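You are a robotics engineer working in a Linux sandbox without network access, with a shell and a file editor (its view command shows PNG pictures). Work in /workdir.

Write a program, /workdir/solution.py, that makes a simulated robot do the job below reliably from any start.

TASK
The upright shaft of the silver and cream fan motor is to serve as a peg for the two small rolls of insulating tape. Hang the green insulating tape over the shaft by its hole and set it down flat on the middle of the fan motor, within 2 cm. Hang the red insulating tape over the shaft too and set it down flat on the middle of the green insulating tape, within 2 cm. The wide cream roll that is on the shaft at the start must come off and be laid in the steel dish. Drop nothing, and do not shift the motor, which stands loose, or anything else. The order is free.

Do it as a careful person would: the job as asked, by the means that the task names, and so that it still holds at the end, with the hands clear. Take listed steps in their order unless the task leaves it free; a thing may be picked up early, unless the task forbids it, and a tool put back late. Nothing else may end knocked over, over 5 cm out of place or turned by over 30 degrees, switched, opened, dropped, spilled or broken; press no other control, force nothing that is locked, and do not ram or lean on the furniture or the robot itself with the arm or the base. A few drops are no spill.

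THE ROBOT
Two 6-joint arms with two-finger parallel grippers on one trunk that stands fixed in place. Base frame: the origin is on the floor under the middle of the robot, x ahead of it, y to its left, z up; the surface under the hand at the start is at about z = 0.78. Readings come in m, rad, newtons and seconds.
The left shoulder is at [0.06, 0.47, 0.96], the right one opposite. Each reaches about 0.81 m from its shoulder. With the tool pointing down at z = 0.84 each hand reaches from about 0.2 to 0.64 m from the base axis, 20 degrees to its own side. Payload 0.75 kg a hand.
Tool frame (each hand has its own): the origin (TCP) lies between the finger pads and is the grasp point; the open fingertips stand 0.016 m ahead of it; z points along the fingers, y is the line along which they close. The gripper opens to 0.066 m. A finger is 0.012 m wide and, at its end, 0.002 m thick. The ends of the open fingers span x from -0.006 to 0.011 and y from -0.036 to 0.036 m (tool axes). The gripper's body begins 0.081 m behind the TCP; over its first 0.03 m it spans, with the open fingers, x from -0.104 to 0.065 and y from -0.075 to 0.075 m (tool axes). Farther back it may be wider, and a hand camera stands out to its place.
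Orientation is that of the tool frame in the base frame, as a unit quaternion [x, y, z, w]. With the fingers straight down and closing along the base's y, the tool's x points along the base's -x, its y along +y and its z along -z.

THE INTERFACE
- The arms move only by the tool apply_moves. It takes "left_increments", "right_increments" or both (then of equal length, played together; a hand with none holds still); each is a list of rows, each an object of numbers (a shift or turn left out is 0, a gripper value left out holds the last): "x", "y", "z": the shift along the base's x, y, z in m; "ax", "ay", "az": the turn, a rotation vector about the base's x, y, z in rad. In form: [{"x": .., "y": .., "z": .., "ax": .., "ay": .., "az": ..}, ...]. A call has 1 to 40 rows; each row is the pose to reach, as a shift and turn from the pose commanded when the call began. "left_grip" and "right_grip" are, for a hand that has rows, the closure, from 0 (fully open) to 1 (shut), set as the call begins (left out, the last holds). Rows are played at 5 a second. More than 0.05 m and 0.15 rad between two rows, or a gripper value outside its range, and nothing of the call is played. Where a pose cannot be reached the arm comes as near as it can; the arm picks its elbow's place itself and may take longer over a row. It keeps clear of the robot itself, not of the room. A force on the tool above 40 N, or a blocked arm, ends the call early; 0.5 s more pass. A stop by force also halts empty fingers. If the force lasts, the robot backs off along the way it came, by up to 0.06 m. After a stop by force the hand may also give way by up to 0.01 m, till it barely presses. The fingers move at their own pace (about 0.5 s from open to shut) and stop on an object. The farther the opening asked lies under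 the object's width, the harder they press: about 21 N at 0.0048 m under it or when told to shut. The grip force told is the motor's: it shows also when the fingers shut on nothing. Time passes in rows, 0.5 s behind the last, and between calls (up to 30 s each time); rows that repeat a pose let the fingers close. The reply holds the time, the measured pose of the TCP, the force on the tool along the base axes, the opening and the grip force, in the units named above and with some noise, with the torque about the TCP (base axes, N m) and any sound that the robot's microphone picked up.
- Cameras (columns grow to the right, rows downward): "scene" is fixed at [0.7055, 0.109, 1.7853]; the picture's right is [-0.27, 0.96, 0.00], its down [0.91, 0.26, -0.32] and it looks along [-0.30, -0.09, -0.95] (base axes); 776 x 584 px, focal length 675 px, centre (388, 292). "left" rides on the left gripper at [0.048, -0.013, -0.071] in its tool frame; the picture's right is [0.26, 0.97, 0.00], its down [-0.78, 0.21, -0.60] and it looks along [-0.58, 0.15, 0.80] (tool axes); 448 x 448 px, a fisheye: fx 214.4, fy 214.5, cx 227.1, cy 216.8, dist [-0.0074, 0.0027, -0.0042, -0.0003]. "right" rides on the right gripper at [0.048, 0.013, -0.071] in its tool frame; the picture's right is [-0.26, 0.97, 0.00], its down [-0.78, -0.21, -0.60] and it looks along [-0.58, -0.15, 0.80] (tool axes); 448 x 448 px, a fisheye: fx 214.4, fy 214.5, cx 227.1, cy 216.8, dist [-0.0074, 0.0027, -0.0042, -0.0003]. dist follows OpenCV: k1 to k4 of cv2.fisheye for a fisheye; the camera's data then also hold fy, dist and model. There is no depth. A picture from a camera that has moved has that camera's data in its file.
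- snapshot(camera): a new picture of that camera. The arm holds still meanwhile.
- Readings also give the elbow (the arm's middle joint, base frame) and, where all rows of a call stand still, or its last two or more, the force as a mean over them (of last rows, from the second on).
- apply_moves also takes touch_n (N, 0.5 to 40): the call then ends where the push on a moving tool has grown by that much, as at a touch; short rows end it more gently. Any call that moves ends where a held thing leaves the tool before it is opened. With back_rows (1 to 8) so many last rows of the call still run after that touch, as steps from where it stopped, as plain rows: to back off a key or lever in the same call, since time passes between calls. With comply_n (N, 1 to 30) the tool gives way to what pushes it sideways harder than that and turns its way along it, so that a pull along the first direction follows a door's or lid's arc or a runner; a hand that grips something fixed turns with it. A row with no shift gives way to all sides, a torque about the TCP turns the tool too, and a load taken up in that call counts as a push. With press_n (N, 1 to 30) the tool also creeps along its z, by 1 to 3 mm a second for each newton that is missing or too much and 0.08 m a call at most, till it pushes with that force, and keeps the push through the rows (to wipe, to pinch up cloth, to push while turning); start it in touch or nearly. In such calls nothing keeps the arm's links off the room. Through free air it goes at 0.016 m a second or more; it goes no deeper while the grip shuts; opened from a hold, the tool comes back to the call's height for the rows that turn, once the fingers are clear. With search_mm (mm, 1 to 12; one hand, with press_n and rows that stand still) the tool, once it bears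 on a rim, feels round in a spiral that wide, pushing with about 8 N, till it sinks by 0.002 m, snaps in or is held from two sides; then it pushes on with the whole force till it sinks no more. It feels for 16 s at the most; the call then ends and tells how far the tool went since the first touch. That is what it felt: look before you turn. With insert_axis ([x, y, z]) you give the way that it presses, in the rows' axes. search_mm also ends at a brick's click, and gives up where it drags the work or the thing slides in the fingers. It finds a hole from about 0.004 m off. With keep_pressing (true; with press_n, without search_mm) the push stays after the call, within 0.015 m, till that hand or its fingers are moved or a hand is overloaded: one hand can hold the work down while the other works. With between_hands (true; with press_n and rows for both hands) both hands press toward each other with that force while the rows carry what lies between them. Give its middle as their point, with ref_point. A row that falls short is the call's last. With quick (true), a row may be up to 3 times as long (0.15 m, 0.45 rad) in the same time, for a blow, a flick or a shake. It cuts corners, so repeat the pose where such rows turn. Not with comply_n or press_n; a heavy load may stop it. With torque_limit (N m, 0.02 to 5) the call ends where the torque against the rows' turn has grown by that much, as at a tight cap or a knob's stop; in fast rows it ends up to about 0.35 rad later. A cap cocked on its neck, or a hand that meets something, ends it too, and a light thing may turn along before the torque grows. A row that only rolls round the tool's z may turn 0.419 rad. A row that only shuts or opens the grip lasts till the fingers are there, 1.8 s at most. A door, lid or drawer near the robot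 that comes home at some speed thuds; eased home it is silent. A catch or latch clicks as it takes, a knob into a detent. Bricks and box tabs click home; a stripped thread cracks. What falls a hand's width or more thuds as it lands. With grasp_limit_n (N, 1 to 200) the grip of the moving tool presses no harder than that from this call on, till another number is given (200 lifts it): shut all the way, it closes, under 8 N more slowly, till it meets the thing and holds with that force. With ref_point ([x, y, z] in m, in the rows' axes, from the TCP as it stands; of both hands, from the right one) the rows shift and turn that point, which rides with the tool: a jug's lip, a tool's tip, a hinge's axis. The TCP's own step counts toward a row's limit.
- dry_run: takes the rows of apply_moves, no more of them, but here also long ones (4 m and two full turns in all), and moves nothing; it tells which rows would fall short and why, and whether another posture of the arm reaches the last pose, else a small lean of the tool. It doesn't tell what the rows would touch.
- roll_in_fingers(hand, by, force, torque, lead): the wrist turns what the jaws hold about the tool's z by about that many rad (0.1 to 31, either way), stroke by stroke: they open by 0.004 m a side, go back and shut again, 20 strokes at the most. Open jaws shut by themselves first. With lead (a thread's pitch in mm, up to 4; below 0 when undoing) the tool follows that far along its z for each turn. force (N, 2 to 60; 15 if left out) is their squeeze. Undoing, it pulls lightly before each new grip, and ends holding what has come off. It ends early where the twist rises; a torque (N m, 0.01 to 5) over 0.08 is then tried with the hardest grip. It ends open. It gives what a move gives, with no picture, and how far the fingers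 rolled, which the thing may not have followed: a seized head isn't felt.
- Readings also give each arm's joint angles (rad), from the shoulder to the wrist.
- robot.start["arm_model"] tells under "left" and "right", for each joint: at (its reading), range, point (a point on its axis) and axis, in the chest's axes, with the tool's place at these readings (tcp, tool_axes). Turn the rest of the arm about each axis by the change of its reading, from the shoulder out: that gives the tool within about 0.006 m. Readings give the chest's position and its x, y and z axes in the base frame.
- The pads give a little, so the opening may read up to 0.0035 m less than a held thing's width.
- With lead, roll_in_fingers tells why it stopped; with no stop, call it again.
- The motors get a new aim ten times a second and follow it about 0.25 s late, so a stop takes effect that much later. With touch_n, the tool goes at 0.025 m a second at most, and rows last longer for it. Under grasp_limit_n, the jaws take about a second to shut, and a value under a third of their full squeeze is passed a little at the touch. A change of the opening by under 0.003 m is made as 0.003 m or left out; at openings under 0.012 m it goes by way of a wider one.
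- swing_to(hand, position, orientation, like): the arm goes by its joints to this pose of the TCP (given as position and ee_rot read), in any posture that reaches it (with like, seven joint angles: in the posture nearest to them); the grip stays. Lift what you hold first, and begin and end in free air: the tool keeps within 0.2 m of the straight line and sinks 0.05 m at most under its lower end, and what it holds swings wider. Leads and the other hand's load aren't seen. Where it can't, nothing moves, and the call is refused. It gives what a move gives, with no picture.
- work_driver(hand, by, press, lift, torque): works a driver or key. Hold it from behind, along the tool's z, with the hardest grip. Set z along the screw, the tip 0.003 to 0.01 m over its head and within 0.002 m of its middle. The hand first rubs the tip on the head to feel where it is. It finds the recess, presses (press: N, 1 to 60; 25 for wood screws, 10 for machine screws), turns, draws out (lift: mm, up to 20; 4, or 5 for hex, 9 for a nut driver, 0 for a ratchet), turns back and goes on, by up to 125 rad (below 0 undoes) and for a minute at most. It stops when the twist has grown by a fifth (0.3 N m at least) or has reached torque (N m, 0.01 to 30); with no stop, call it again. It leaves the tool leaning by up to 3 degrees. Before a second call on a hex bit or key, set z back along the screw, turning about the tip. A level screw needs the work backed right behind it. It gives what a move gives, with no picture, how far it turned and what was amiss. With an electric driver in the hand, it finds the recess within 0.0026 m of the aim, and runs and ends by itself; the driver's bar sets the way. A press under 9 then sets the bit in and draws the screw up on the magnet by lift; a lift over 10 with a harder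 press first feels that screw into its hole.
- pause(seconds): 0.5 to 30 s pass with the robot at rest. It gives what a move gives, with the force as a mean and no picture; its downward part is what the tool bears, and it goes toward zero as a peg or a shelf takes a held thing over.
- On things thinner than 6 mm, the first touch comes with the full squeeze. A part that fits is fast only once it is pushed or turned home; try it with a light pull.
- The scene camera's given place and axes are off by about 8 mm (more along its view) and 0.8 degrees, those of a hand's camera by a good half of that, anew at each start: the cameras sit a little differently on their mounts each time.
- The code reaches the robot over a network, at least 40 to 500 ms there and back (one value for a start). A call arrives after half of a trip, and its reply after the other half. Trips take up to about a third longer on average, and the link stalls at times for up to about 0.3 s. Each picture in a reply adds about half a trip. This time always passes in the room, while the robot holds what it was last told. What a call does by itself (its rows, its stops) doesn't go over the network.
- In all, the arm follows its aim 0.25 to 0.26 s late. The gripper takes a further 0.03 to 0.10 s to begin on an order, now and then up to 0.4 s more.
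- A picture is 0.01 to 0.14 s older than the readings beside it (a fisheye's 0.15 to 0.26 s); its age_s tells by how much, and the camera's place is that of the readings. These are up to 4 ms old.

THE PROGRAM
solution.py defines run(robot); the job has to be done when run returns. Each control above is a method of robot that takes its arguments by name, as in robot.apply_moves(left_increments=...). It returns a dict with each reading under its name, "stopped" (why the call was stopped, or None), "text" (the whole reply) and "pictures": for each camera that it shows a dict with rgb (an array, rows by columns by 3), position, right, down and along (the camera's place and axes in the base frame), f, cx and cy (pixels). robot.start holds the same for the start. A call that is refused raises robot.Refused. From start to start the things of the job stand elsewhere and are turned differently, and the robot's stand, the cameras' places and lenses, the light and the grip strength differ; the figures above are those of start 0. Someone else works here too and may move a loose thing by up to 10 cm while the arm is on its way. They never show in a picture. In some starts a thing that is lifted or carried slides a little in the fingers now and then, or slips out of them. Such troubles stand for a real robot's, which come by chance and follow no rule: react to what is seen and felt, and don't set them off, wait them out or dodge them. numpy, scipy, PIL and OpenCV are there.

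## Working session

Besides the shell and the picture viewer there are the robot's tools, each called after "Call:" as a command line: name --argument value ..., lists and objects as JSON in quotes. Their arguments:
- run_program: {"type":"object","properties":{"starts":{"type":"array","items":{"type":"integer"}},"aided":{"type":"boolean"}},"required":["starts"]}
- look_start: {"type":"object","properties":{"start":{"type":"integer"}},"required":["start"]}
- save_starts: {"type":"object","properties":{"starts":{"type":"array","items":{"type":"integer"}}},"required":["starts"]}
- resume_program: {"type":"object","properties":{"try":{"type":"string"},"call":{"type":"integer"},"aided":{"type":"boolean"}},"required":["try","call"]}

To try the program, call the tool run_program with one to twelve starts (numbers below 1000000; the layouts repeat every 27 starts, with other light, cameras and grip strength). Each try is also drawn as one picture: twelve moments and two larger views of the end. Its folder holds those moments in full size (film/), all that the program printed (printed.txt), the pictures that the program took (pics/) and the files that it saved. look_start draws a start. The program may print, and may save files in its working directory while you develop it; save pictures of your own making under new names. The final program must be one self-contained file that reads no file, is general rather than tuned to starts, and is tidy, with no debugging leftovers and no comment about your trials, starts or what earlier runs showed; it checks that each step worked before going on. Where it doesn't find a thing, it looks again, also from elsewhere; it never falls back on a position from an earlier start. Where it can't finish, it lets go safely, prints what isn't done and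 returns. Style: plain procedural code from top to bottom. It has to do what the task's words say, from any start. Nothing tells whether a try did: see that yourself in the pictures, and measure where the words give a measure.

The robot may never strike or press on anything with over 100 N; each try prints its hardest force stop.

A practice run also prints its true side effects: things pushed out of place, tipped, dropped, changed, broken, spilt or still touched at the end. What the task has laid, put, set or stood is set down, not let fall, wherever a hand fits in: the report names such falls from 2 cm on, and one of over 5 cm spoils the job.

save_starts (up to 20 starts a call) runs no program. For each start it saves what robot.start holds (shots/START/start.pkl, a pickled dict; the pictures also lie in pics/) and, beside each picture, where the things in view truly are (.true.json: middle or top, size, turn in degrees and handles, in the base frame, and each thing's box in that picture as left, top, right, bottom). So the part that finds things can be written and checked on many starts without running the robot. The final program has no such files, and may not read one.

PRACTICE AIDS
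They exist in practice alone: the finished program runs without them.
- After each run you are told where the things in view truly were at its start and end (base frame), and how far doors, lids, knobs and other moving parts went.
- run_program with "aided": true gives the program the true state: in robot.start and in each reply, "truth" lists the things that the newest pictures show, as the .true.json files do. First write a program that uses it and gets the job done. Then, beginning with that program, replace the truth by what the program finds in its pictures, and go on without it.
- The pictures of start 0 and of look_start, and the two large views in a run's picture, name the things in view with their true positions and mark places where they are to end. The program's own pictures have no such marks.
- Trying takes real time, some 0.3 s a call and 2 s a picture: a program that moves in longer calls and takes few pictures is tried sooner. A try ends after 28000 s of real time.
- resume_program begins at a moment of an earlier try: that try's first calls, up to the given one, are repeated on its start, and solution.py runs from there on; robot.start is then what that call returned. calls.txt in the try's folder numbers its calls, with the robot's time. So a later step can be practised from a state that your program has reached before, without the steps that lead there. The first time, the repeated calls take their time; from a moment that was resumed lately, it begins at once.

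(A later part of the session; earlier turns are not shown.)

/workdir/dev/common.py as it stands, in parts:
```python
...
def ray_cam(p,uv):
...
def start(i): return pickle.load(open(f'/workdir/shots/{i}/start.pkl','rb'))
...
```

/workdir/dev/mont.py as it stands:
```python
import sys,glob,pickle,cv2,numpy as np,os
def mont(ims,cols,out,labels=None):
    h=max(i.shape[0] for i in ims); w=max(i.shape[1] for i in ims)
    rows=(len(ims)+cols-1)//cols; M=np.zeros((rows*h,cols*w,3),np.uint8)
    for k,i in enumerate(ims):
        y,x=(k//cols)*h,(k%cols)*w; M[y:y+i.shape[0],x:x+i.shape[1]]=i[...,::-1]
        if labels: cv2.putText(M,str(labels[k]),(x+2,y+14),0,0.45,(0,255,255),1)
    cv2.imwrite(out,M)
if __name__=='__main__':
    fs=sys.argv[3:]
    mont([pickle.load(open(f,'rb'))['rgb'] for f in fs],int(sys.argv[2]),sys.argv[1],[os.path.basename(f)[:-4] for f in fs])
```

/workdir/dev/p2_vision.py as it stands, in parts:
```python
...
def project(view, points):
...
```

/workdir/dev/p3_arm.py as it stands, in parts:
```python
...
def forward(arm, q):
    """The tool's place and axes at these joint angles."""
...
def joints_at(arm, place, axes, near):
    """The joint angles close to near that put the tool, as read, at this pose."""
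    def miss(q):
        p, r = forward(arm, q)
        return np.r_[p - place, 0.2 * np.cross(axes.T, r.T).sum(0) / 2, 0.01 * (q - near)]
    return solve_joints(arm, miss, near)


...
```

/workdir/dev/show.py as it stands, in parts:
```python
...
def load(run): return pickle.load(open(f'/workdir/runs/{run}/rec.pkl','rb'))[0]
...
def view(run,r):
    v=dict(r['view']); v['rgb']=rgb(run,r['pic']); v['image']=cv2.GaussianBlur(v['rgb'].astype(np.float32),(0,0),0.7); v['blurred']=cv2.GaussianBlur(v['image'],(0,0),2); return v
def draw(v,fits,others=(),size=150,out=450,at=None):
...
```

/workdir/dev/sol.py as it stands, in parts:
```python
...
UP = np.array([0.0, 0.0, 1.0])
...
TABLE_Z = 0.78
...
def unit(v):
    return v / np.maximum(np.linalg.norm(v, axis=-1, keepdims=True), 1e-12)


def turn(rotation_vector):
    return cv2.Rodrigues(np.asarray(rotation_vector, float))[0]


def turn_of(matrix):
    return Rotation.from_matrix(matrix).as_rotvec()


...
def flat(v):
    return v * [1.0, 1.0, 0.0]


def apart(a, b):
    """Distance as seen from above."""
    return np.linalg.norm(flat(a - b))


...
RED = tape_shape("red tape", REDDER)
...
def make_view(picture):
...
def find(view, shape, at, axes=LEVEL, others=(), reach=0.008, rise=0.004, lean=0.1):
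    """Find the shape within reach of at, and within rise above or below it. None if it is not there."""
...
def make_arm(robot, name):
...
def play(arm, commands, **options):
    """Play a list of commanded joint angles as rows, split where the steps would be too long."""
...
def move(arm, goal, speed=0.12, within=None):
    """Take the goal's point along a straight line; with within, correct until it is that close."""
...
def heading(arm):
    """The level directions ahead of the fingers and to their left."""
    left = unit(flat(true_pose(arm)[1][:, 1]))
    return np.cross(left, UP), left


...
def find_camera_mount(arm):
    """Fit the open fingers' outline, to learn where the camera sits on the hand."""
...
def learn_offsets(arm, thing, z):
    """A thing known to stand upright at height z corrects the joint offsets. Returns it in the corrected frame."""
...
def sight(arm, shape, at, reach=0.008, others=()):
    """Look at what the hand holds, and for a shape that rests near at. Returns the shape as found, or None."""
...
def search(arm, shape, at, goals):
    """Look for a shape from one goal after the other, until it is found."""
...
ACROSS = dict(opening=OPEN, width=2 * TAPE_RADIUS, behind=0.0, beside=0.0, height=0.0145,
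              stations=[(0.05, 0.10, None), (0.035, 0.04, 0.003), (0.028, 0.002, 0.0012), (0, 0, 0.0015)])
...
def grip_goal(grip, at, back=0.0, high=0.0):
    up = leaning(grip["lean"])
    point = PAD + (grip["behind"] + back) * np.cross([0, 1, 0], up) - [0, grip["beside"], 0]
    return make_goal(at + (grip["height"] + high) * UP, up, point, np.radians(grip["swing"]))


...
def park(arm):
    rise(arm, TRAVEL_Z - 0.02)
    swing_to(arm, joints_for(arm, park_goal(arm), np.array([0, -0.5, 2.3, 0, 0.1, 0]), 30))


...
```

```bash
cd /workdir/dev; cat > exp1.py <<'E'

def run(robot):
    arms = [make_arm(robot, "left"), make_arm(robot, "right")]
    for arm in arms:
        park(arm)
    find_camera_mount(arm)
    scene = make_view(robot.snapshot(camera="scene")["pictures"]["scene"])
    at = find(scene, RED, np.array([0.5, -0.12, TABLE_Z]), reach=0.15, rise=0.03, lean=0.02)["at"] * [1, 1, 0] + TABLE_Z * UP
    grip = dict(ACROSS, lean=40, swing=0)
    thing = search(arm, RED, at, [grip_goal(grip, at, 0.05, 0.1)])
    for _ in range(2):
        move(arm, grip_goal(grip, thing["at"], 0.04, 0.03), 0.05, 0.002)
        thing = learn_offsets(arm, sight(arm, RED, thing["at"], 0.015), at[2])
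    out = open("exp.txt", "w")
    q0 = arm["q"].copy(); c0 = arm["command"].copy(); side = heading(arm)[1]
    cur = 0
    seq = [(4, 1)] * 5 + [(-4, 1)] * 8 + [(4, 4)] * 6 + [(-4, 4)] * 6 + [(30, 1), (-30, 1), (30, 3), (-30, 3), (30, 10), (-30, 10), (30, 20), (-30, 20), (12, 1), (-12, 1), (12, 5), (-12, 5), (0, 1), (0, 10)]
    for d, n in seq:
        c = arm["command"]
        e = np.eye(6)[0] * d / 1000
        play(arm, [c + e * (1 - np.cos(np.pi * (k + 1) / n)) / 2 for k in range(n)] + [c + e])
        t = sight(arm, RED, thing["at"], 0.015)
        r = apart(thing["at"], arm["shoulder"])
        print(d, n, "cmd %.1f read %.1f true-read %.1f mrad" % ((arm["command"] - c0)[0] * 1000, (arm["q"] - q0)[0] * 1000, -(t["at"] - thing["at"]) @ side / r * 1000), np.round((arm["q"] - q0)[1:] * 1000, 1), np.round((t["at"] - thing["at"]) * 1000, 1), np.round(np.degrees(t["axes"][:2, 2]), 1), file=out, flush=True)
E
cat sol.py exp1.py wrap.py > ../solution.py
```

```text
(no output)
```

Call:
run_program --starts '[0,5]' --aided true

```text
start 0: the program ran to its end; ended at 121 s after 90 calls; force stops 0; side effects: none; picture: runs/011_start0/film.png
truly, at the start (base frame, m): masking tape middle [0.45, 0.05, 0.864], turned -90.0 degrees; screw dish top [0.621, 0.303, 0.796], turned 114.0 degrees; insulating tape middle [0.425, -0.264, 0.789], turned -132.0 degrees; ceiling fan motor middle [0.45, 0.05, 0.821], turned -90.0 degrees; insulating tape middle [0.5, -0.122, 0.789], turned -178.0 degrees; fan motor shaft middle [0.45, 0.05, 0.911], turned to -0.0 degrees (shut 0.0, open 360.0); steel parts dish middle [0.621, 0.303, 0.803], turned 114.0 degrees
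truly, at the end (base frame, m): masking tape middle [0.45, 0.05, 0.864], turned -90.0 degrees; screw dish top [0.621, 0.303, 0.796], turned 114.0 degrees; insulating tape middle [0.425, -0.264, 0.789], turned -132.0 degrees; ceiling fan motor middle [0.45, 0.05, 0.821], turned -90.0 degrees; insulating tape middle [0.5, -0.122, 0.789], turned -178.0 degrees; fan motor shaft middle [0.45, 0.05, 0.911], turned to -0.0 degrees (shut 0.0, open 360.0); black rag middle [0.776, -0.225, 0.799], its own corners [[0.762, -0.06, 0.785], [0.686, -0.375, 0.785], [0.806, -0.374, 0.785], [0.879, -0.082, 0.809]], 56% lying open; iron soleplate middle [0.813, 0.065, 0.815], turned 147.0 degrees; white fan capacitor middle [0.909, -0.254, 0.818], turned -36.0 degrees; pliers handle middle [0.922, -0.164, 0.812], turned to 0.0 degrees (shut 0.0, open 32.0)
truly, parts that move: fan motor shaft turns from 0 (shut) to 360 (open) degrees: -0 at the start, -0 to -0 on the way, -0 at the end; test socket switch turns from -9 (shut) to 9 (open) degrees: -9 at the start, -9 to -9 on the way, -9 at the end; router supply switch turns from -9 (shut) to 9 (open) degrees: -9 at the start, -9 to -9 on the way, -9 at the end; pliers handle turns from 0 (shut) to 32 (open) degrees: 0 at the start, 0 to 0 on the way, 0 at the end

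start 5: the program ran to its end; ended at 100 s after 88 calls; force stops 0; side effects: none; picture: runs/011_start5/film.png
truly, at the start (base frame, m): masking tape middle [0.5, 0.05, 0.864], turned -90.0 degrees; screw dish top [0.639, 0.34, 0.796], turned -88.0 degrees; insulating tape middle [0.426, -0.237, 0.789], turned -163.0 degrees; ceiling fan motor middle [0.5, 0.05, 0.821], turned -90.0 degrees; insulating tape middle [0.543, -0.088, 0.789], turned -118.0 degrees; fan motor shaft middle [0.5, 0.05, 0.911], turned to -0.0 degrees (shut 0.0, open 360.0)
truly, at the end (base frame, m): masking tape middle [0.5, 0.05, 0.864], turned -90.0 degrees; screw dish top [0.639, 0.34, 0.796], turned -88.0 degrees; insulating tape middle [0.426, -0.237, 0.789], turned -163.0 degrees; ceiling fan motor middle [0.5, 0.05, 0.821], turned -90.0 degrees; insulating tape middle [0.543, -0.088, 0.789], turned -118.0 degrees; fan motor shaft middle [0.5, 0.05, 0.911], turned to -0.0 degrees (shut 0.0, open 360.0); black rag middle [0.826, -0.225, 0.799], its own corners [[0.812, -0.06, 0.785], [0.736, -0.375, 0.785], [0.856, -0.374, 0.785], [0.929, -0.082, 0.809]], 56% lying open; iron soleplate middle [0.863, 0.065, 0.815], turned 147.0 degrees; steel parts dish middle [0.639, 0.34, 0.803], turned -88.0 degrees; steel spring clip middle [0.943, -0.21, 0.808], turned -148.0 degrees
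truly, parts that move: fan motor shaft turns from 0 (shut) to 360 (open) degrees: -0 at the start, -0 to -0 on the way, -0 at the end; test socket switch turns from -9 (shut) to 9 (open) degrees: -9 at the start, -9 to -9 on the way, -9 at the end; steel terminal screw turns from 0 (shut) to 1080 (open) degrees: 0 at the start, 0 to 0 on the way, 0 at the end
```

```bash
cd /workdir; paste <(cut -c1-110 runs/011_start0/exp.txt | sed 's/\[[^]]*\]//; s/  */ /g') <(sed 's/\[.*//; s/  */ /g' runs/011_start5/exp.txt) | column -t -s$'\t'
```

```text
bash: column: command not found
```

```bash
cd /workdir; paste <(sed 's/\[[^]]*\]//; s/  */ /g' runs/011_start0/exp.txt) <(sed 's/\[.*//; s/  */ /g' runs/011_start5/exp.txt)
```

```text
4 1 cmd 4.0 read -0.2 true-read -2.4 mrad [-0.8 1.1 0.2] [-0. -0.2]	4 1 cmd 4.0 read 4.6 true-read 0.1 mrad 
4 1 cmd 8.0 read 3.0 true-read -3.3 mrad [-1.4 1.3 -0. ] [ 0.1 -0.2]	4 1 cmd 8.0 read 7.8 true-read -0.1 mrad 
4 1 cmd 12.0 read 6.2 true-read -3.2 mrad [-0.9 1.6 -0.3] [ 0. -0.3]	4 1 cmd 12.0 read 11.7 true-read 0.2 mrad 
4 1 cmd 16.0 read 10.4 true-read -3.5 mrad [-1.2 1.5 -0.1] [ 0. -0.2]	4 1 cmd 16.0 read 16.0 true-read -0.0 mrad 
4 1 cmd 20.0 read 14.6 true-read -2.3 mrad [-0.6 1.2 -0.5] [ 0. -0.3]	4 1 cmd 20.0 read 20.5 true-read 0.1 mrad 
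-4 1 cmd 16.0 read 14.3 true-read -1.8 mrad [-0.5 0.8 -0.5] [-0.1 -0.2]	-4 1 cmd 16.0 read 19.7 true-read 0.4 mrad 
-4 1 cmd 12.0 read 12.1 true-read -2.2 mrad [-1. 0.8 -0.4] [-0. -0.1]	-4 1 cmd 12.0 read 15.9 true-read -0.2 mrad 
-4 1 cmd 8.0 read 6.9 true-read -2.8 mrad [-0.9 1.3 -0.3] [-0. -0.2]	-4 1 cmd 8.0 read 11.6 true-read 0.2 mrad 
-4 1 cmd 4.0 read 4.4 true-read -2.6 mrad [-1. 1. -0.4] [-0. -0.2]	-4 1 cmd 4.0 read 7.0 true-read -0.4 mrad 
-4 1 cmd 0.0 read 1.1 true-read -3.2 mrad [-1.2 1.4 -0.7] [-0. -0.1]	-4 1 cmd 0.0 read 3.0 true-read -0.1 mrad 
-4 1 cmd -4.0 read -3.5 true-read -3.8 mrad [-1.6 1.4 -0.1] [-0. -0.1]	-4 1 cmd -4.0 read -0.9 true-read -0.5 mrad 
-4 1 cmd -8.0 read -7.6 true-read -3.3 mrad [-1.4 1.2 -0.3] [-0. -0.1]	-4 1 cmd -8.0 read -4.6 true-read -0.6 mrad 
-4 1 cmd -12.0 read -13.1 true-read -5.1 mrad [-2. 2.1 -0.4] [ 0.1 -0.2]	-4 1 cmd -12.0 read -8.7 true-read -0.5 mrad 
4 4 cmd -8.0 read -13.4 true-read -3.5 mrad [-1.2 1.5 -0.4] [ 0.1 -0.2]	4 4 cmd -8.0 read -7.3 true-read -0.3 mrad 
4 4 cmd -4.0 read -10.0 true-read -3.4 mrad [-1.2 1.4 -0.3] [ 0. -0.2]	4 4 cmd -4.0 read -5.7 true-read -0.8 mrad 
4 4 cmd 0.0 read -5.6 true-read -3.7 mrad [-1.4 1.5 -0.2] [ 0. -0.2]	4 4 cmd 0.0 read -0.3 true-read -0.1 mrad 
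4 4 cmd 4.0 read -2.3 true-read -3.2 mrad [-1.2 1.3 -0.4] [-0.1 -0.1]	4 4 cmd 4.0 read 3.3 true-read -0.6 mrad 
4 4 cmd 8.0 read 2.4 true-read -3.5 mrad [-1.3 1.4 -0.3] [-0. -0.2]	4 4 cmd 8.0 read 7.8 true-read -0.4 mrad 
4 4 cmd 12.0 read 5.8 true-read -3.3 mrad [-1. 1.5 -0.2] [-0. -0.1]	4 4 cmd 12.0 read 10.5 true-read -0.4 mrad 
-4 4 cmd 8.0 read 5.9 true-read -3.8 mrad [-1.3 1.7 -0.6] [-0. -0.2]	-4 4 cmd 8.0 read 10.5 true-read -0.4 mrad 
-4 4 cmd 4.0 read 4.2 true-read -2.8 mrad [-1. 1.2 -0.3] [-0. -0.]	-4 4 cmd 4.0 read 6.9 true-read -0.2 mrad 
-4 4 cmd 0.0 read 0.5 true-read -2.2 mrad [-0.9 0.8 -0.2] [-0. -0.1]	-4 4 cmd 0.0 read 2.1 true-read -0.6 mrad 
-4 4 cmd -4.0 read -2.9 true-read -2.6 mrad [-1.1 1. -0.6] [-0.1 -0.1]	-4 4 cmd -4.0 read 0.2 true-read -0.8 mrad 
-4 4 cmd -8.0 read -6.7 true-read -3.0 mrad [-1.3 1.1 -0.6] [-0.1 -0.2]	-4 4 cmd -8.0 read -3.7 true-read -0.6 mrad 
-4 4 cmd -12.0 read -11.2 true-read -3.0 mrad [-1.5 0.9 -0.6] [ 0. -0.1]	-4 4 cmd -12.0 read -8.8 true-read -0.6 mrad 
30 1 cmd 18.0 read 12.0 true-read -2.4 mrad [-1.1 0.8 -0.5] [ 0. -0.1]	30 1 cmd 18.0 read 17.2 true-read 0.4 mrad 
-30 1 cmd -12.0 read -10.7 true-read -2.6 mrad [-1.2 0.9 -0.6] [-0.1 0. ]	-30 1 cmd -12.0 read -8.7 true-read -0.5 mrad 
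30 3 cmd 18.0 read 14.9 true-read -2.8 mrad [-1.1 1.1 -0.7] [-0.1 -0.1]	30 3 cmd 18.0 read 16.0 true-read -0.4 mrad 
-30 3 cmd -12.0 read -11.6 true-read -2.4 mrad [-1.1 0.8 -0.3] [-0.1 -0.1]	-30 3 cmd -12.0 read -9.9 true-read -0.1 mrad 
30 10 cmd 18.0 read 11.3 true-read -1.1 mrad [-0.3 0.5 -0.5] [-0.2 0. ]	30 10 cmd 18.0 read 18.7 true-read 0.1 mrad 
-30 10 cmd -12.0 read -10.4 true-read -3.5 mrad [-1.4 1.4 -0. ] [ 0. -0.1]	-30 10 cmd -12.0 read -9.0 true-read -0.4 mrad 
30 20 cmd 18.0 read 11.7 true-read -1.7 mrad [-0.4 0.9 -0.3] [-0.2 -0. ]	30 20 cmd 18.0 read 17.9 true-read -0.1 mrad 
-30 20 cmd -12.0 read -12.2 true-read -2.4 mrad [-0.9 1.1 -0. ] [ 0. -0.1]	-30 20 cmd -12.0 read -8.4 true-read -0.9 mrad 
12 1 cmd 0.0 read -6.0 true-read -2.4 mrad [-0.6 1.2 0. ] [-0.1 -0.1]	12 1 cmd 0.0 read -0.6 true-read -0.3 mrad 
-12 1 cmd -12.0 read -11.2 true-read -3.6 mrad [-1.1 1.7 0.1] [-0. -0.1]	-12 1 cmd -12.0 read -7.9 true-read -0.7 mrad 
12 5 cmd 0.0 read -5.9 true-read -3.5 mrad [-1.3 1.5 0.2] [ 0. -0.]	12 5 cmd 0.0 read 2.2 true-read -0.1 mrad 
-12 5 cmd -12.0 read -11.1 true-read -2.2 mrad [-0.7 1.1 0.1] [-0. -0.1]	-12 5 cmd -12.0 read -6.9 true-read -0.8 mrad 
0 1 cmd -12.0 read -11.4 true-read -2.2 mrad [-0.7 1. 0.1] [-0. -0.1]	0 1 cmd -12.0 read -7.1 true-read -0.8 mrad 
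0 10 cmd -12.0 read -12.0 true-read -2.2 mrad [-0.6 1.1 0.1] [ 0. -0.1]	0 10 cmd -12.0 read -7.5 true-read -1.0 mrad 
```

```bash
cd /workdir; grep -A14 "GRIP right" runs/010_start0/log.txt | grep -E "offsets|move" | cut -c1-170 | sed 's/  */ /g'; python - <<'E'
import sys,json,glob; sys.path.insert(0,'dev')
import show,common,pickle; from sol import *
np.set_printoptions(precision=2,suppress=True,linewidth=200)
run='010_start0'; R,J=pickle.load(open(f'runs/{run}/rec.pkl','rb'))
class S: start=common.start(0)
arm=make_arm(S,'right')
fs=sorted(f for f in glob.glob(f'runs/{run}/pics/*.json') if '/000_' not in f and 'true' not in f)
Q=np.array([j[4] for j in J if j[0]=='right'])
for i in (24,25,26,27,28,47,48,49,50,51):
    r=R[i]; p=json.load(open(fs[r['pic']])); p['rgb']=np.zeros((4,4,3),np.uint8); v=make_view(p)
    axes=v['axes']@arm['told_mount'][1].T; place=v['eye']-axes@arm['told_mount'][0]
    k=np.argmin([np.linalg.norm(forward(arm,q)[0]-place) for q in Q]); q=joints_at(arm,place,axes,Q[k]); f=forward(arm,q); g=forward(arm,Q[k])
    loc=(r['fit']['at']-r['view']['tool'][0])@r['view']['tool'][1]
    print(i,'resid',(f[0]-place)*1000,np.degrees(turn_of(f[1]@axes.T)),'vs reply',(g[0]-place)*1000,'q',q,'raw tape',(place+axes@loc)*1000,p['age_s'])
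E
```

```text
 47 92.2 move r [ 435.6 -262.6 1020. ] miss [-1.2 1.8 0. ] [ 0. -0.1] n 1 q [0.51, -0.33, 2.18, 0.01, 0.59, -0.01]
 49 96.2 move r [ 435.6 -262.6 894.5] miss [-1.5 -2.1 -0.7] [-0.2 0.1] n 1 q [0.5, -0.09, 2.44, -0.04, 0.1, 0.04]
 50 96.2 offsets [-0.2 -0.6 -0.2 3.5 2.6 3.2] -> [ 419.6 -258.7 780.2] [-1. -0.1]
 51 101.3 move r [ 419.6 -258.7 834.7] miss [ 2. 0.3 -0.6] [0. 0.1] n 1 q [0.53, 0.14, 2.47, -0.05, -0.19, -0.07]
 52 101.3 offsets [ 0.1 -0.7 -0.2 3.5 3. 2.6] -> [ 413.3 -249.8 780. ] [-0. -0.1]
 53 103.9 move r [ 413.3 -249.8 796.5] miss [ 0.8 -0.5 0.1] [0.2 0.3] n 1 q [0.56, 0.29, 2.45, -0.03, -0.33, -0.07]
 54 103.9 offsets [-0. -0.8 -0.1 2.7 3.2 4. ] -> [ 416.8 -255.6 780. ] [-0.2 0.2]
 56 107.6 move r [ 416.8 -255.6 794.5] miss [0.5 0.1 0.6] [-0.4 -0. ] n 2 q [0.54, 0.34, 2.36, -0.05, -0.3, -0.07]
 100 171.8 move r [ 511.7 -120. 1020. ] miss [-2.9 4.3 1. ] [ 0.1 -0.8] n 1 q [0.66, 0.13, 1.68, -0.02, 0.58, -0.12]
 102 175.8 move r [ 511.7 -120. 894.5] miss [1.5 0.4 0.6] [-0. -0.2] n 1 q [0.66, 0.31, 1.88, -0.05, 0.21, -0.08]
 103 175.8 offsets [-0.3 -0.3 -0.5 3.3 3.1 4.6] -> [ 491.4 -113.7 779.9] [-0.3 0.1]
 104 180.0 move r [ 491.4 -113.7 834.4] miss [-1.2 -1.1 1.6] [-0.1 0.2] n 1 q [0.7, 0.44, 1.93, -0.15, 0.04, 0.01]
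 105 180.0 offsets [-0.2 -0.3 -0.5 3.4 3.2 4.7] -> [ 495. -117.5 780. ] [-0.1 -0. ]
 106 182.6 move r [ 495. -117.5 796.5] miss [ 0.6 0.3 -1.2] [-0. 0.2] n 1 q [0.69, 0.56, 1.89, -0.07, -0.04, -0.08]
 107 182.6 offsets [-0.2 -0.4 -0.4 3.4 3.3 4. ] -> [ 490.7 -113.8 780. ] [ 0.1 -0.2]
 109 186.2 move r [ 490.7 -113.8 794.5] miss [ 0.3 0.7 -0.5] [ 0.2 -0.1] n 2 q [0.69, 0.62, 1.77, -0.01, 0.02, -0.12]
24 resid [-0.03  0.06 -0.  ] [-0.03 -0.02 -0.04] vs reply [-0.59  0.31  0.22] q [ 0.5  -0.09  2.44 -0.03  0.1   0.02] raw tape [ 429.28 -259.63  781.46] 0.208
25 resid [-0.02  0.02 -0.  ] [-0.01 -0.01 -0.01] vs reply [-0.38  0.13  0.14] q [ 0.53  0.14  2.46 -0.06 -0.19 -0.06] raw tape [ 418.6  -245.42  782.14] 0.198
26 resid [-0.    0.01  0.  ] [-0. -0. -0.] vs reply [-0.7   0.41 -0.04] q [ 0.56  0.29  2.45 -0.03 -0.33 -0.07] raw tape [ 420.54 -248.01  783.18] 0.198
27 resid [-0.  0. -0.] [-0. -0. -0.] vs reply [-0.64 -0.04 -0.13] q [ 0.54  0.34  2.35 -0.06 -0.3  -0.07] raw tape [ 421.13 -249.18  782.1 ] 0.212
28 resid [-0.  0.  0.] [-0. -0. -0.] vs reply [-1.51  0.06 -0.1 ] q [ 0.54  0.35  2.35 -0.05 -0.3  -0.07] raw tape [ 422.93 -251.55  782.49] 0.202
47 resid [-0.01  0.01 -0.  ] [-0.   -0.   -0.01] vs reply [-0.35  0.15  0.16] q [ 0.66  0.31  1.88 -0.04  0.21 -0.08] raw tape [ 503.27 -115.68  780.85] 0.196
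48 resid [-0.03  0.02 -0.01] [-0.02 -0.02 -0.02] vs reply [-0.73  0.1   0.48] q [ 0.7   0.44  1.93 -0.15  0.04  0.01] raw tape [ 499.95 -111.27  783.4 ] 0.193
49 resid [-0.02  0.02 -0.  ] [-0.02 -0.02 -0.02] vs reply [-0.58  0.2  -0.06] q [ 0.68  0.56  1.89 -0.07 -0.04 -0.07] raw tape [ 492.28 -107.28  782.64] 0.19
50 resid [-0.02  0.03 -0.  ] [-0.02 -0.02 -0.03] vs reply [-0.45  0.31 -0.14] q [ 0.69  0.62  1.76 -0.    0.02 -0.12] raw tape [ 498.51 -111.07  782.3 ] 0.184
51 resid [-0.02  0.03  0.  ] [-0.02 -0.02 -0.03] vs reply [-1.27 -1.07 -0.62] q [ 0.69  0.62  1.76 -0.01  0.01 -0.13] raw tape [ 497.18 -108.42  782.72] 0.206
```

```bash
cd /workdir; python - <<'E'
import sys,json,glob; sys.path.insert(0,'dev')
import show,common,pickle; from sol import *; from mont import mont
run='010_start0'; R,J=pickle.load(open(f'runs/{run}/rec.pkl','rb'))
mont([show.draw(show.view(run,R[i]),[R[i]['fit']],(),224,480) for i in (24,25,26,27,47,48,49,50)],4,'/tmp/a.png',[24,25,26,27,47,48,49,50])
E
```

```text
(no output)
```

View /tmp/a.png

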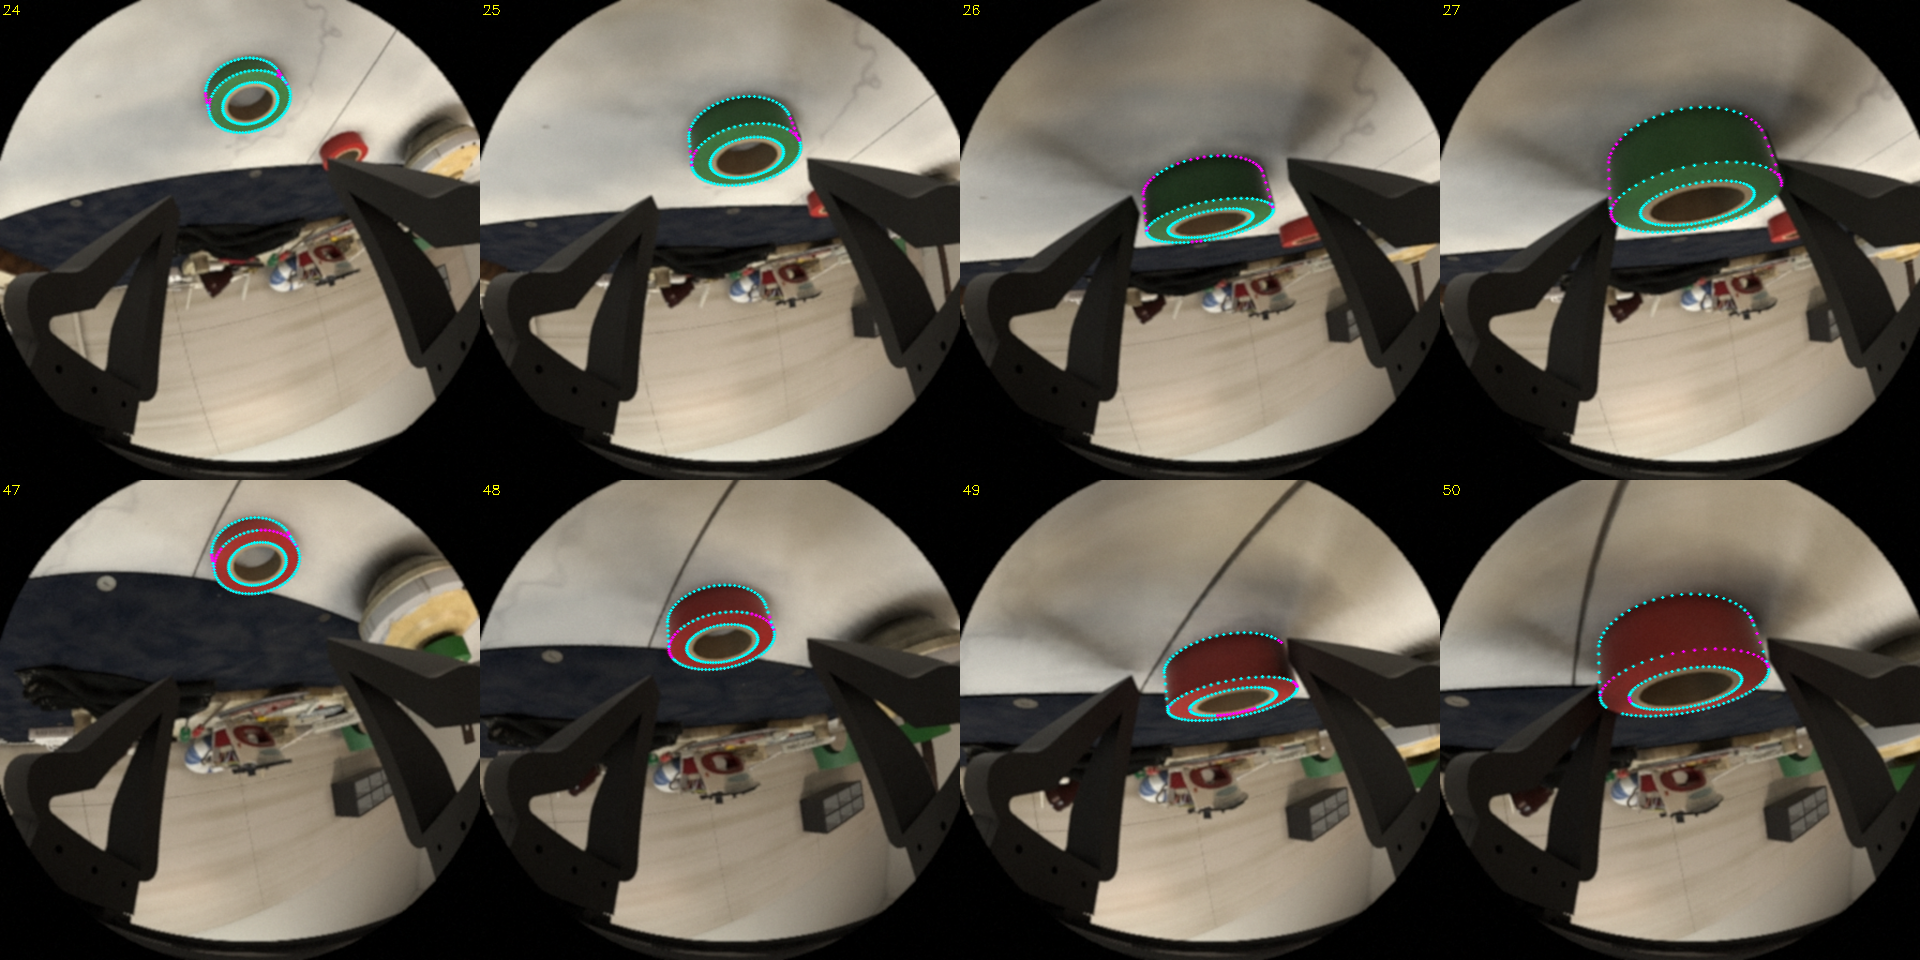

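```bash
cd /workdir/dev; python - <<'E'
s=open('exp1.py').read()
a=s.index('    cur = 0')
s=s[:a]+'''    seq = [(j, d) for j, a in ((1, -50), (2, -50), (3, 80), (4, 60), (5, 80)) for d in (a, a, -a, -a, -a / 2, a / 2)] 
    def note(tag):
        t = sight(arm, RED, thing["at"], 0.02)
        d = (t["at"] - thing["at"]) * 1000; n = np.degrees(t["axes"][:, 2]); ahead = np.cross(side, UP)
        print(tag, np.round((arm["q"] - q0) * 1000), "ahead %.1f left %.1f up %.1f tilt ahead %.1f left %.1f" % (d @ ahead, d @ side, d[2], n @ ahead, n @ side), file=out, flush=True)
    for j, d in seq:
        c = arm["command"]; n = 3
        e = np.eye(6)[j] * d / 1000
        play(arm, [c + e * (1 - np.cos(np.pi * (k + 1) / n)) / 2 for k in range(n)] + [c + e])
        note("%d %4d" % (j, d))
    for back, high in [(0.04, 0.08), (0.035, 0.04), (0.03, 0.005), (0.06, 0.005), (0.03, 0.005), (0.035, 0.04)] * 2:
        move(arm, grip_goal(grip, thing["at"], back, high), 0.04 + high)
        note("%.3f %.3f" % (back, high))
    print(q0, file=out, flush=True)
'''
s=s.replace("0.04, 0.03), 0.05","0.04, 0.04), 0.05")
open('exp1.py','w').write(s)
E
cat sol.py exp1.py wrap.py > ../solution.py
```

```text
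(no output)
```

Call:
run_program --starts '[0,5]' --aided true

```text
start 0: the program ran to its end; ended at 127 s after 95 calls; force stops 0; side effects: none; picture: runs/012_start0/film.png
truly, at the start (base frame, m): masking tape middle [0.45, 0.05, 0.864], turned -90.0 degrees; screw dish top [0.621, 0.303, 0.796], turned 114.0 degrees; insulating tape middle [0.425, -0.264, 0.789], turned -132.0 degrees; ceiling fan motor middle [0.45, 0.05, 0.821], turned -90.0 degrees; insulating tape middle [0.5, -0.122, 0.789], turned -178.0 degrees; fan motor shaft middle [0.45, 0.05, 0.911], turned to -0.0 degrees (shut 0.0, open 360.0); steel parts dish middle [0.621, 0.303, 0.803], turned 114.0 degrees
truly, at the end (base frame, m): masking tape middle [0.45, 0.05, 0.864], turned -90.0 degrees; screw dish top [0.621, 0.303, 0.796], turned 114.0 degrees; insulating tape middle [0.425, -0.264, 0.789], turned -132.0 degrees; ceiling fan motor middle [0.45, 0.05, 0.821], turned -90.0 degrees; insulating tape middle [0.5, -0.122, 0.789], turned -178.0 degrees; fan motor shaft middle [0.45, 0.05, 0.911], turned to -0.0 degrees (shut 0.0, open 360.0); black rag middle [0.776, -0.225, 0.799], its own corners [[0.762, -0.06, 0.785], [0.686, -0.375, 0.785], [0.806, -0.374, 0.785], [0.879, -0.082, 0.809]], 56% lying open; iron soleplate middle [0.813, 0.065, 0.815], turned 147.0 degrees; white fan capacitor middle [0.909, -0.254, 0.818], turned -36.0 degrees; pliers handle middle [0.922, -0.164, 0.812], turned to 0.0 degrees (shut 0.0, open 32.0)
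truly, parts that move: fan motor shaft turns from 0 (shut) to 360 (open) degrees: -0 at the start, -0 to -0 on the way, -0 at the end; test socket switch turns from -9 (shut) to 9 (open) degrees: -9 at the start, -9 to -9 on the way, -9 at the end; router supply switch turns from -9 (shut) to 9 (open) degrees: -9 at the start, -9 to -9 on the way, -9 at the end; pliers handle turns from 0 (shut) to 32 (open) degrees: 0 at the start, 0 to 0 on the way, 0 at the end

start 5: the program ran to its end; ended at 20 s after 8 calls; force stops 0; side effects: none; picture: runs/012_start5/film.png
truly, at the start (base frame, m): masking tape middle [0.5, 0.05, 0.864], turned -90.0 degrees; screw dish top [0.639, 0.34, 0.796], turned -88.0 degrees; insulating tape middle [0.426, -0.237, 0.789], turned -163.0 degrees; ceiling fan motor middle [0.5, 0.05, 0.821], turned -90.0 degrees; insulating tape middle [0.543, -0.088, 0.789], turned -118.0 degrees; fan motor shaft middle [0.5, 0.05, 0.911], turned to -0.0 degrees (shut 0.0, open 360.0)
truly, at the end (base frame, m): masking tape middle [0.5, 0.05, 0.864], turned -90.0 degrees; screw dish top [0.639, 0.34, 0.796], turned -88.0 degrees; insulating tape middle [0.426, -0.237, 0.789], turned -163.0 degrees; ceiling fan motor middle [0.5, 0.05, 0.821], turned -90.0 degrees; insulating tape middle [0.525, -0.143, 0.789], turned -123.0 degrees; fan motor shaft middle [0.5, 0.05, 0.911], turned to -0.0 degrees (shut 0.0, open 360.0); black rag middle [0.826, -0.225, 0.799], its own corners [[0.812, -0.06, 0.785], [0.736, -0.375, 0.785], [0.856, -0.374, 0.785], [0.929, -0.082, 0.809]], 56% lying open; iron soleplate middle [0.863, 0.065, 0.815], turned 147.0 degrees; steel parts dish middle [0.639, 0.34, 0.803], turned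 -88.0 degrees; steel spring clip middle [0.943, -0.21, 0.808], turned -148.0 degrees
truly, parts that move: fan motor shaft turns from 0 (shut) to 360 (open) degrees: -0 at the start, -0 to -0 on the way, -0 at the end; test socket switch turns from -9 (shut) to 9 (open) degrees: -9 at the start, -9 to -9 on the way, -9 at the end; steel terminal screw turns from 0 (shut) to 1080 (open) degrees: 0 at the start, 0 to 0 on the way, 0 at the end
EXC py", line 526, in in_tool
    return dict(thing, at=(thing["at"] - place) @ axes, axes=axes.T @ thing["axes"])
                           ~~~~~^^^^^^
TypeError: 'NoneType' object is not subscriptable
```

```bash
cd /workdir; paste <(sed 's/  */ /g; s/\. / /g' runs/012_start0/exp.txt) <(sed 's/^[^[]*//; s/  */ /g; s/\. / /g; s/ahead//g; s/left//g' runs/012_start5/exp.txt)
```

```text
1 -50 [ -3 -49 2 -22 -5 21.] ahead -0.3 left -0.5 up 0.0 tilt ahead 0.1 left 0.2	
1 -50 [ -6 -97 5 -65 -16 66.] ahead -0.0 left -0.4 up 1.0 tilt ahead 0.1 left 0.0	
1 50 [ -3 -83 5 -79 -12 79.] ahead 0.0 left -0.5 up 0.3 tilt ahead 0.1 left 0.2	
1 50 [ -3 -32 6 -105 -10 104.] ahead 0.4 left -0.8 up 0.4 tilt ahead 0.0 left 0.2	
1 25 [ -2 -7 6 -74 -11 74.] ahead 0.5 left -0.3 up 0.6 tilt ahead -0.0 left 0.1	
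1 -25 [ -4 -7 6 -59 -10 57.] ahead 0.4 left -1.2 up 0.7 tilt ahead -0.1 left 0.1	
2 -50 [ -3 -8 -44 -60 -8 56.] ahead -0.1 left -0.6 up 0.7 tilt ahead 0.2 left 0.1	
2 -50 [ -4 -9 -89 -65 -8 57.] ahead -0.5 left -0.3 up 0.9 tilt ahead 0.5 left 0.1	
2 50 [ -4 -9 -50 -68 -12 68.] ahead -0.3 left -0.3 up 0.9 tilt ahead 0.3 left 0.1	
2 50 [ -2 -8 -2 -56 -13 56.] ahead 0.4 left -0.2 up 0.6 tilt ahead -0.0 left 0.1	
2 25 [ -4 -9 25 -41 -13 40.] ahead 0.6 left -1.0 up 0.6 tilt ahead -0.1 left -0.1	
2 -25 [ -0 -10 7 -58 -4 58.] ahead 0.2 left 0.0 up 0.5 tilt ahead 0.0 left 0.2	
3 80 [ -2 -10 5 -57 -8 131.] ahead 0.3 left -0.4 up 0.5 tilt ahead 0.0 left 0.1	
3 80 [ -2 -11 7 33 -12 127.] ahead -0.2 left 0.2 up 0.0 tilt ahead 0.0 left -0.0	
3 -80 [ -4 -11 6 5 -12 77.] ahead 0.2 left -0.5 up -0.1 tilt ahead -0.1 left 0.0	
3 -80 [ -4 -12 5 -38 -10 38.] ahead 0.2 left -0.8 up 0.6 tilt ahead -0.0 left 0.1	
3 -40 [ -4 -12 4 -96 -9 52.] ahead 0.8 left -1.1 up 0.9 tilt ahead 0.0 left 0.1	
3 40 [ -5 -13 3 -118 -12 114.] ahead 1.0 left -1.1 up 1.3 tilt ahead 0.0 left -0.0	
4 60 [ 1 -13 7 -142 45 140.] ahead 0.4 left 2.3 up 0.2 tilt ahead -0.1 left 0.1	
4 60 [ 2 -13 8 -166 104 166.] ahead 0.6 left 3.4 up 0.1 tilt ahead -0.3 left -0.0	
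4 -60 [ -2 -14 8 -68 52 66.] ahead 0.1 left 2.3 up 0.2 tilt ahead -0.0 left 0.1	
4 -60 [ -6 -14 4 -118 -8 112.] ahead 0.8 left -1.1 up 0.9 tilt ahead -0.0 left 0.1	
4 -30 [ -4 -15 4 -132 -40 133.] ahead 0.8 left 0.1 up 1.4 tilt ahead 0.1 left -0.1	
4 30 [ -4 -14 4 -154 -22 152.] ahead 1.2 left 0.2 up 1.2 tilt ahead -0.0 left -0.1	
5 80 [ -2 -16 6 -104 -10 179.] ahead 0.5 left -1.3 up 1.0 tilt ahead 0.1 left 0.1	
5 80 [ -4 -15 6 -90 -13 247.] ahead 0.9 left -1.2 up 1.0 tilt ahead -0.1 left -0.0	
5 -80 [ -1 -15 5 -123 -12 207.] ahead 0.8 left -0.4 up 0.7 tilt ahead -0.0 left 0.1	
5 -80 [ -2 -16 5 -149 -11 150.] ahead 0.9 left -0.9 up 1.0 tilt ahead -0.0 left 0.1	
5 -40 [ -2 -16 4 -176 -9 138.] ahead 1.1 left -1.3 up 1.4 tilt ahead -0.0 left 0.1	
5 40 [ -3 -16 4 -143 -12 140.] ahead 1.1 left -1.2 up 1.1 tilt ahead -0.0 left 0.1	
0.040 0.080 [ 3 -89 -22 -29 110 28.] ahead -0.8 left 2.7 up -0.5 tilt ahead 0.1 left 0.4	
0.035 0.040 [ -9 7 -19 -40 -3 5.] ahead 0.0 left -0.2 up 0.5 tilt ahead 0.2 left 0.1	
0.030 0.005 [ 4 106 -31 2 -86 11.] ahead 0.4 left 6.1 up 1.1 tilt ahead -0.2 left -0.6	
0.060 0.005 [ -1 40 100 -68 -147 28.] ahead 1.5 left 4.5 up 0.8 tilt ahead -0.6 left -0.6	
0.030 0.005 [ -6 102 -32 -9 -82 25.] ahead 0.7 left 5.1 up 1.1 tilt ahead -0.1 left -0.8	
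0.035 0.040 [ 6 12 -25 -31 5 1.] ahead -0.1 left 8.5 up 0.8 tilt ahead 0.1 left -0.9	
0.040 0.080 [ 0 -92 -18 -79 102 79.] ahead -0.6 left 5.6 up -0.3 tilt ahead 0.0 left 0.0	
0.035 0.040 [ -8 6 -18 -37 8 29.] ahead 0.1 left 0.7 up 0.3 tilt ahead 0.0 left 0.0	
0.030 0.005 [ 2 103 -34 6 -77 -6.] ahead 0.7 left 5.6 up 1.2 tilt ahead -0.2 left -0.7	
0.060 0.005 [ -1 39 91 -49 -146 42.] ahead 1.3 left 4.8 up 0.9 tilt ahead -0.6 left -0.5	
0.030 0.005 [ -4 105 -26 31 -85 -32.] ahead 0.4 left 5.2 up 1.2 tilt ahead -0.3 left -0.7	
0.035 0.040 [ 1 5 -15 40 13 -45.] ahead 0.2 left 9.5 up 0.9 tilt ahead -0.1 left -0.9	
[ 0.7 0.4 1.9 -0 0 -0.1]	sed: can't read runs/012_start5/exp.txt: No such file or directory
```

```bash
cd /workdir; python - <<'E'
import sys,json,glob; sys.path.insert(0,'dev')
import show,common,pickle; from sol import *; from mont import mont
from scipy.optimize import least_squares
np.set_printoptions(precision=2,suppress=True,linewidth=200)
run='012_start0'; R,J=pickle.load(open(f'runs/{run}/rec.pkl','rb'))
fs=sorted(f for f in glob.glob(f'runs/{run}/pics/*.json') if '/000_' not in f and 'true' not in f)
n=len(R); 
for a,b in ((n-11,n-7),(n-5,n-1),(n-11,n-5)):
    va,vb=show.view(run,R[a]),show.view(run,R[b])
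    pa,pb=[json.load(open(fs[R[i]['pic']])) for i in (a,b)]
    ga,gb=[cv2.cvtColor(v['rgb'],cv2.COLOR_RGB2GRAY) for v in (va,vb)]
    m=np.zeros_like(ga); m[200:300,150:380]=255
    p=cv2.goodFeaturesToTrack(ga,100,0.03,5,mask=m); p2,st,er=cv2.calcOpticalFlowPyrLK(ga,gb,p,None,winSize=(15,15))
    p,p2=p[st[:,0]>0,0],p2[st[:,0]>0,0]
    d=common.ray_cam(pa,p+0.5)@va['axes'].T; t=np.minimum(np.where(d[:,2]<0,(0.80-va['eye'][2])/d[:,2],9),(1.0-va['eye'][0])/d[:,0]); t=np.maximum(t,0.45)
    X=va['eye']+d*t[:,None]
    loc=(R[b]['fit']['at']-vb['eye'])@vb['axes']; nb=R[b]['fit']['axes'][:,2]@vb['axes']
    def res(x):
        v=dict(vb,eye=vb['eye']+x[:3],axes=turn(x[3:])@vb['axes'])
        return np.r_[(project(v,X)-p2).ravel(),(v['eye']+v['axes']@loc-R[a]['fit']['at'])*5000,(v['axes']@nb-R[a]['fit']['axes'][:,2])*300]
    s=least_squares(res,np.zeros(6),loss='soft_l1'); ahead=unit(flat(va['tool'][1][:,2])); B=np.array([ahead,np.cross(UP,ahead),UP])
    print(a,b,'read move',B@(vb['eye']-va['eye'])*1000,np.degrees(B@turn_of(vb['axes']@va['axes'].T)),'extra true move',B@s.x[:3]*1000,np.degrees(B@s.x[3:]),np.median(np.abs(s.fun)),len(p))
mont([show.view(run,R[i])['rgb'] for i in (n-11,n-7,n-5,n-1)],4,'/tmp/a.png')
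E
tail -5 runs/012_start0/calls.txt; ls runs/012_start0
```

```text
35 39 read move [ 0.16  6.93 -0.96] [0.24 0.45 0.63] extra true move [ 0.15 -4.7  -0.41] [-1.04 -0.05 -1.23] 0.27388744203304327 100
41 45 read move [-1.72  5.23 -0.55] [0.39 0.41 0.73] extra true move [ 0.07 -4.6  -0.36] [-1.06  0.08 -1.33] 0.20366795853249187 100
35 41 read move [-1.57  1.48 -0.37] [ 1.03  0.65 -1.17] extra true move [-0.04 -0.84  0.24] [ 0.03  0.04 -0.04] 0.17396589089149472 100
91 121.6 s snapshot
92 123.9 s apply_moves
93 124.2 s snapshot
94 126.3 s apply_moves
95 126.6 s snapshot
calls.txt
exp.txt
film
film.png
log.txt
pics
printed.txt
rec.pkl
solution.py
```

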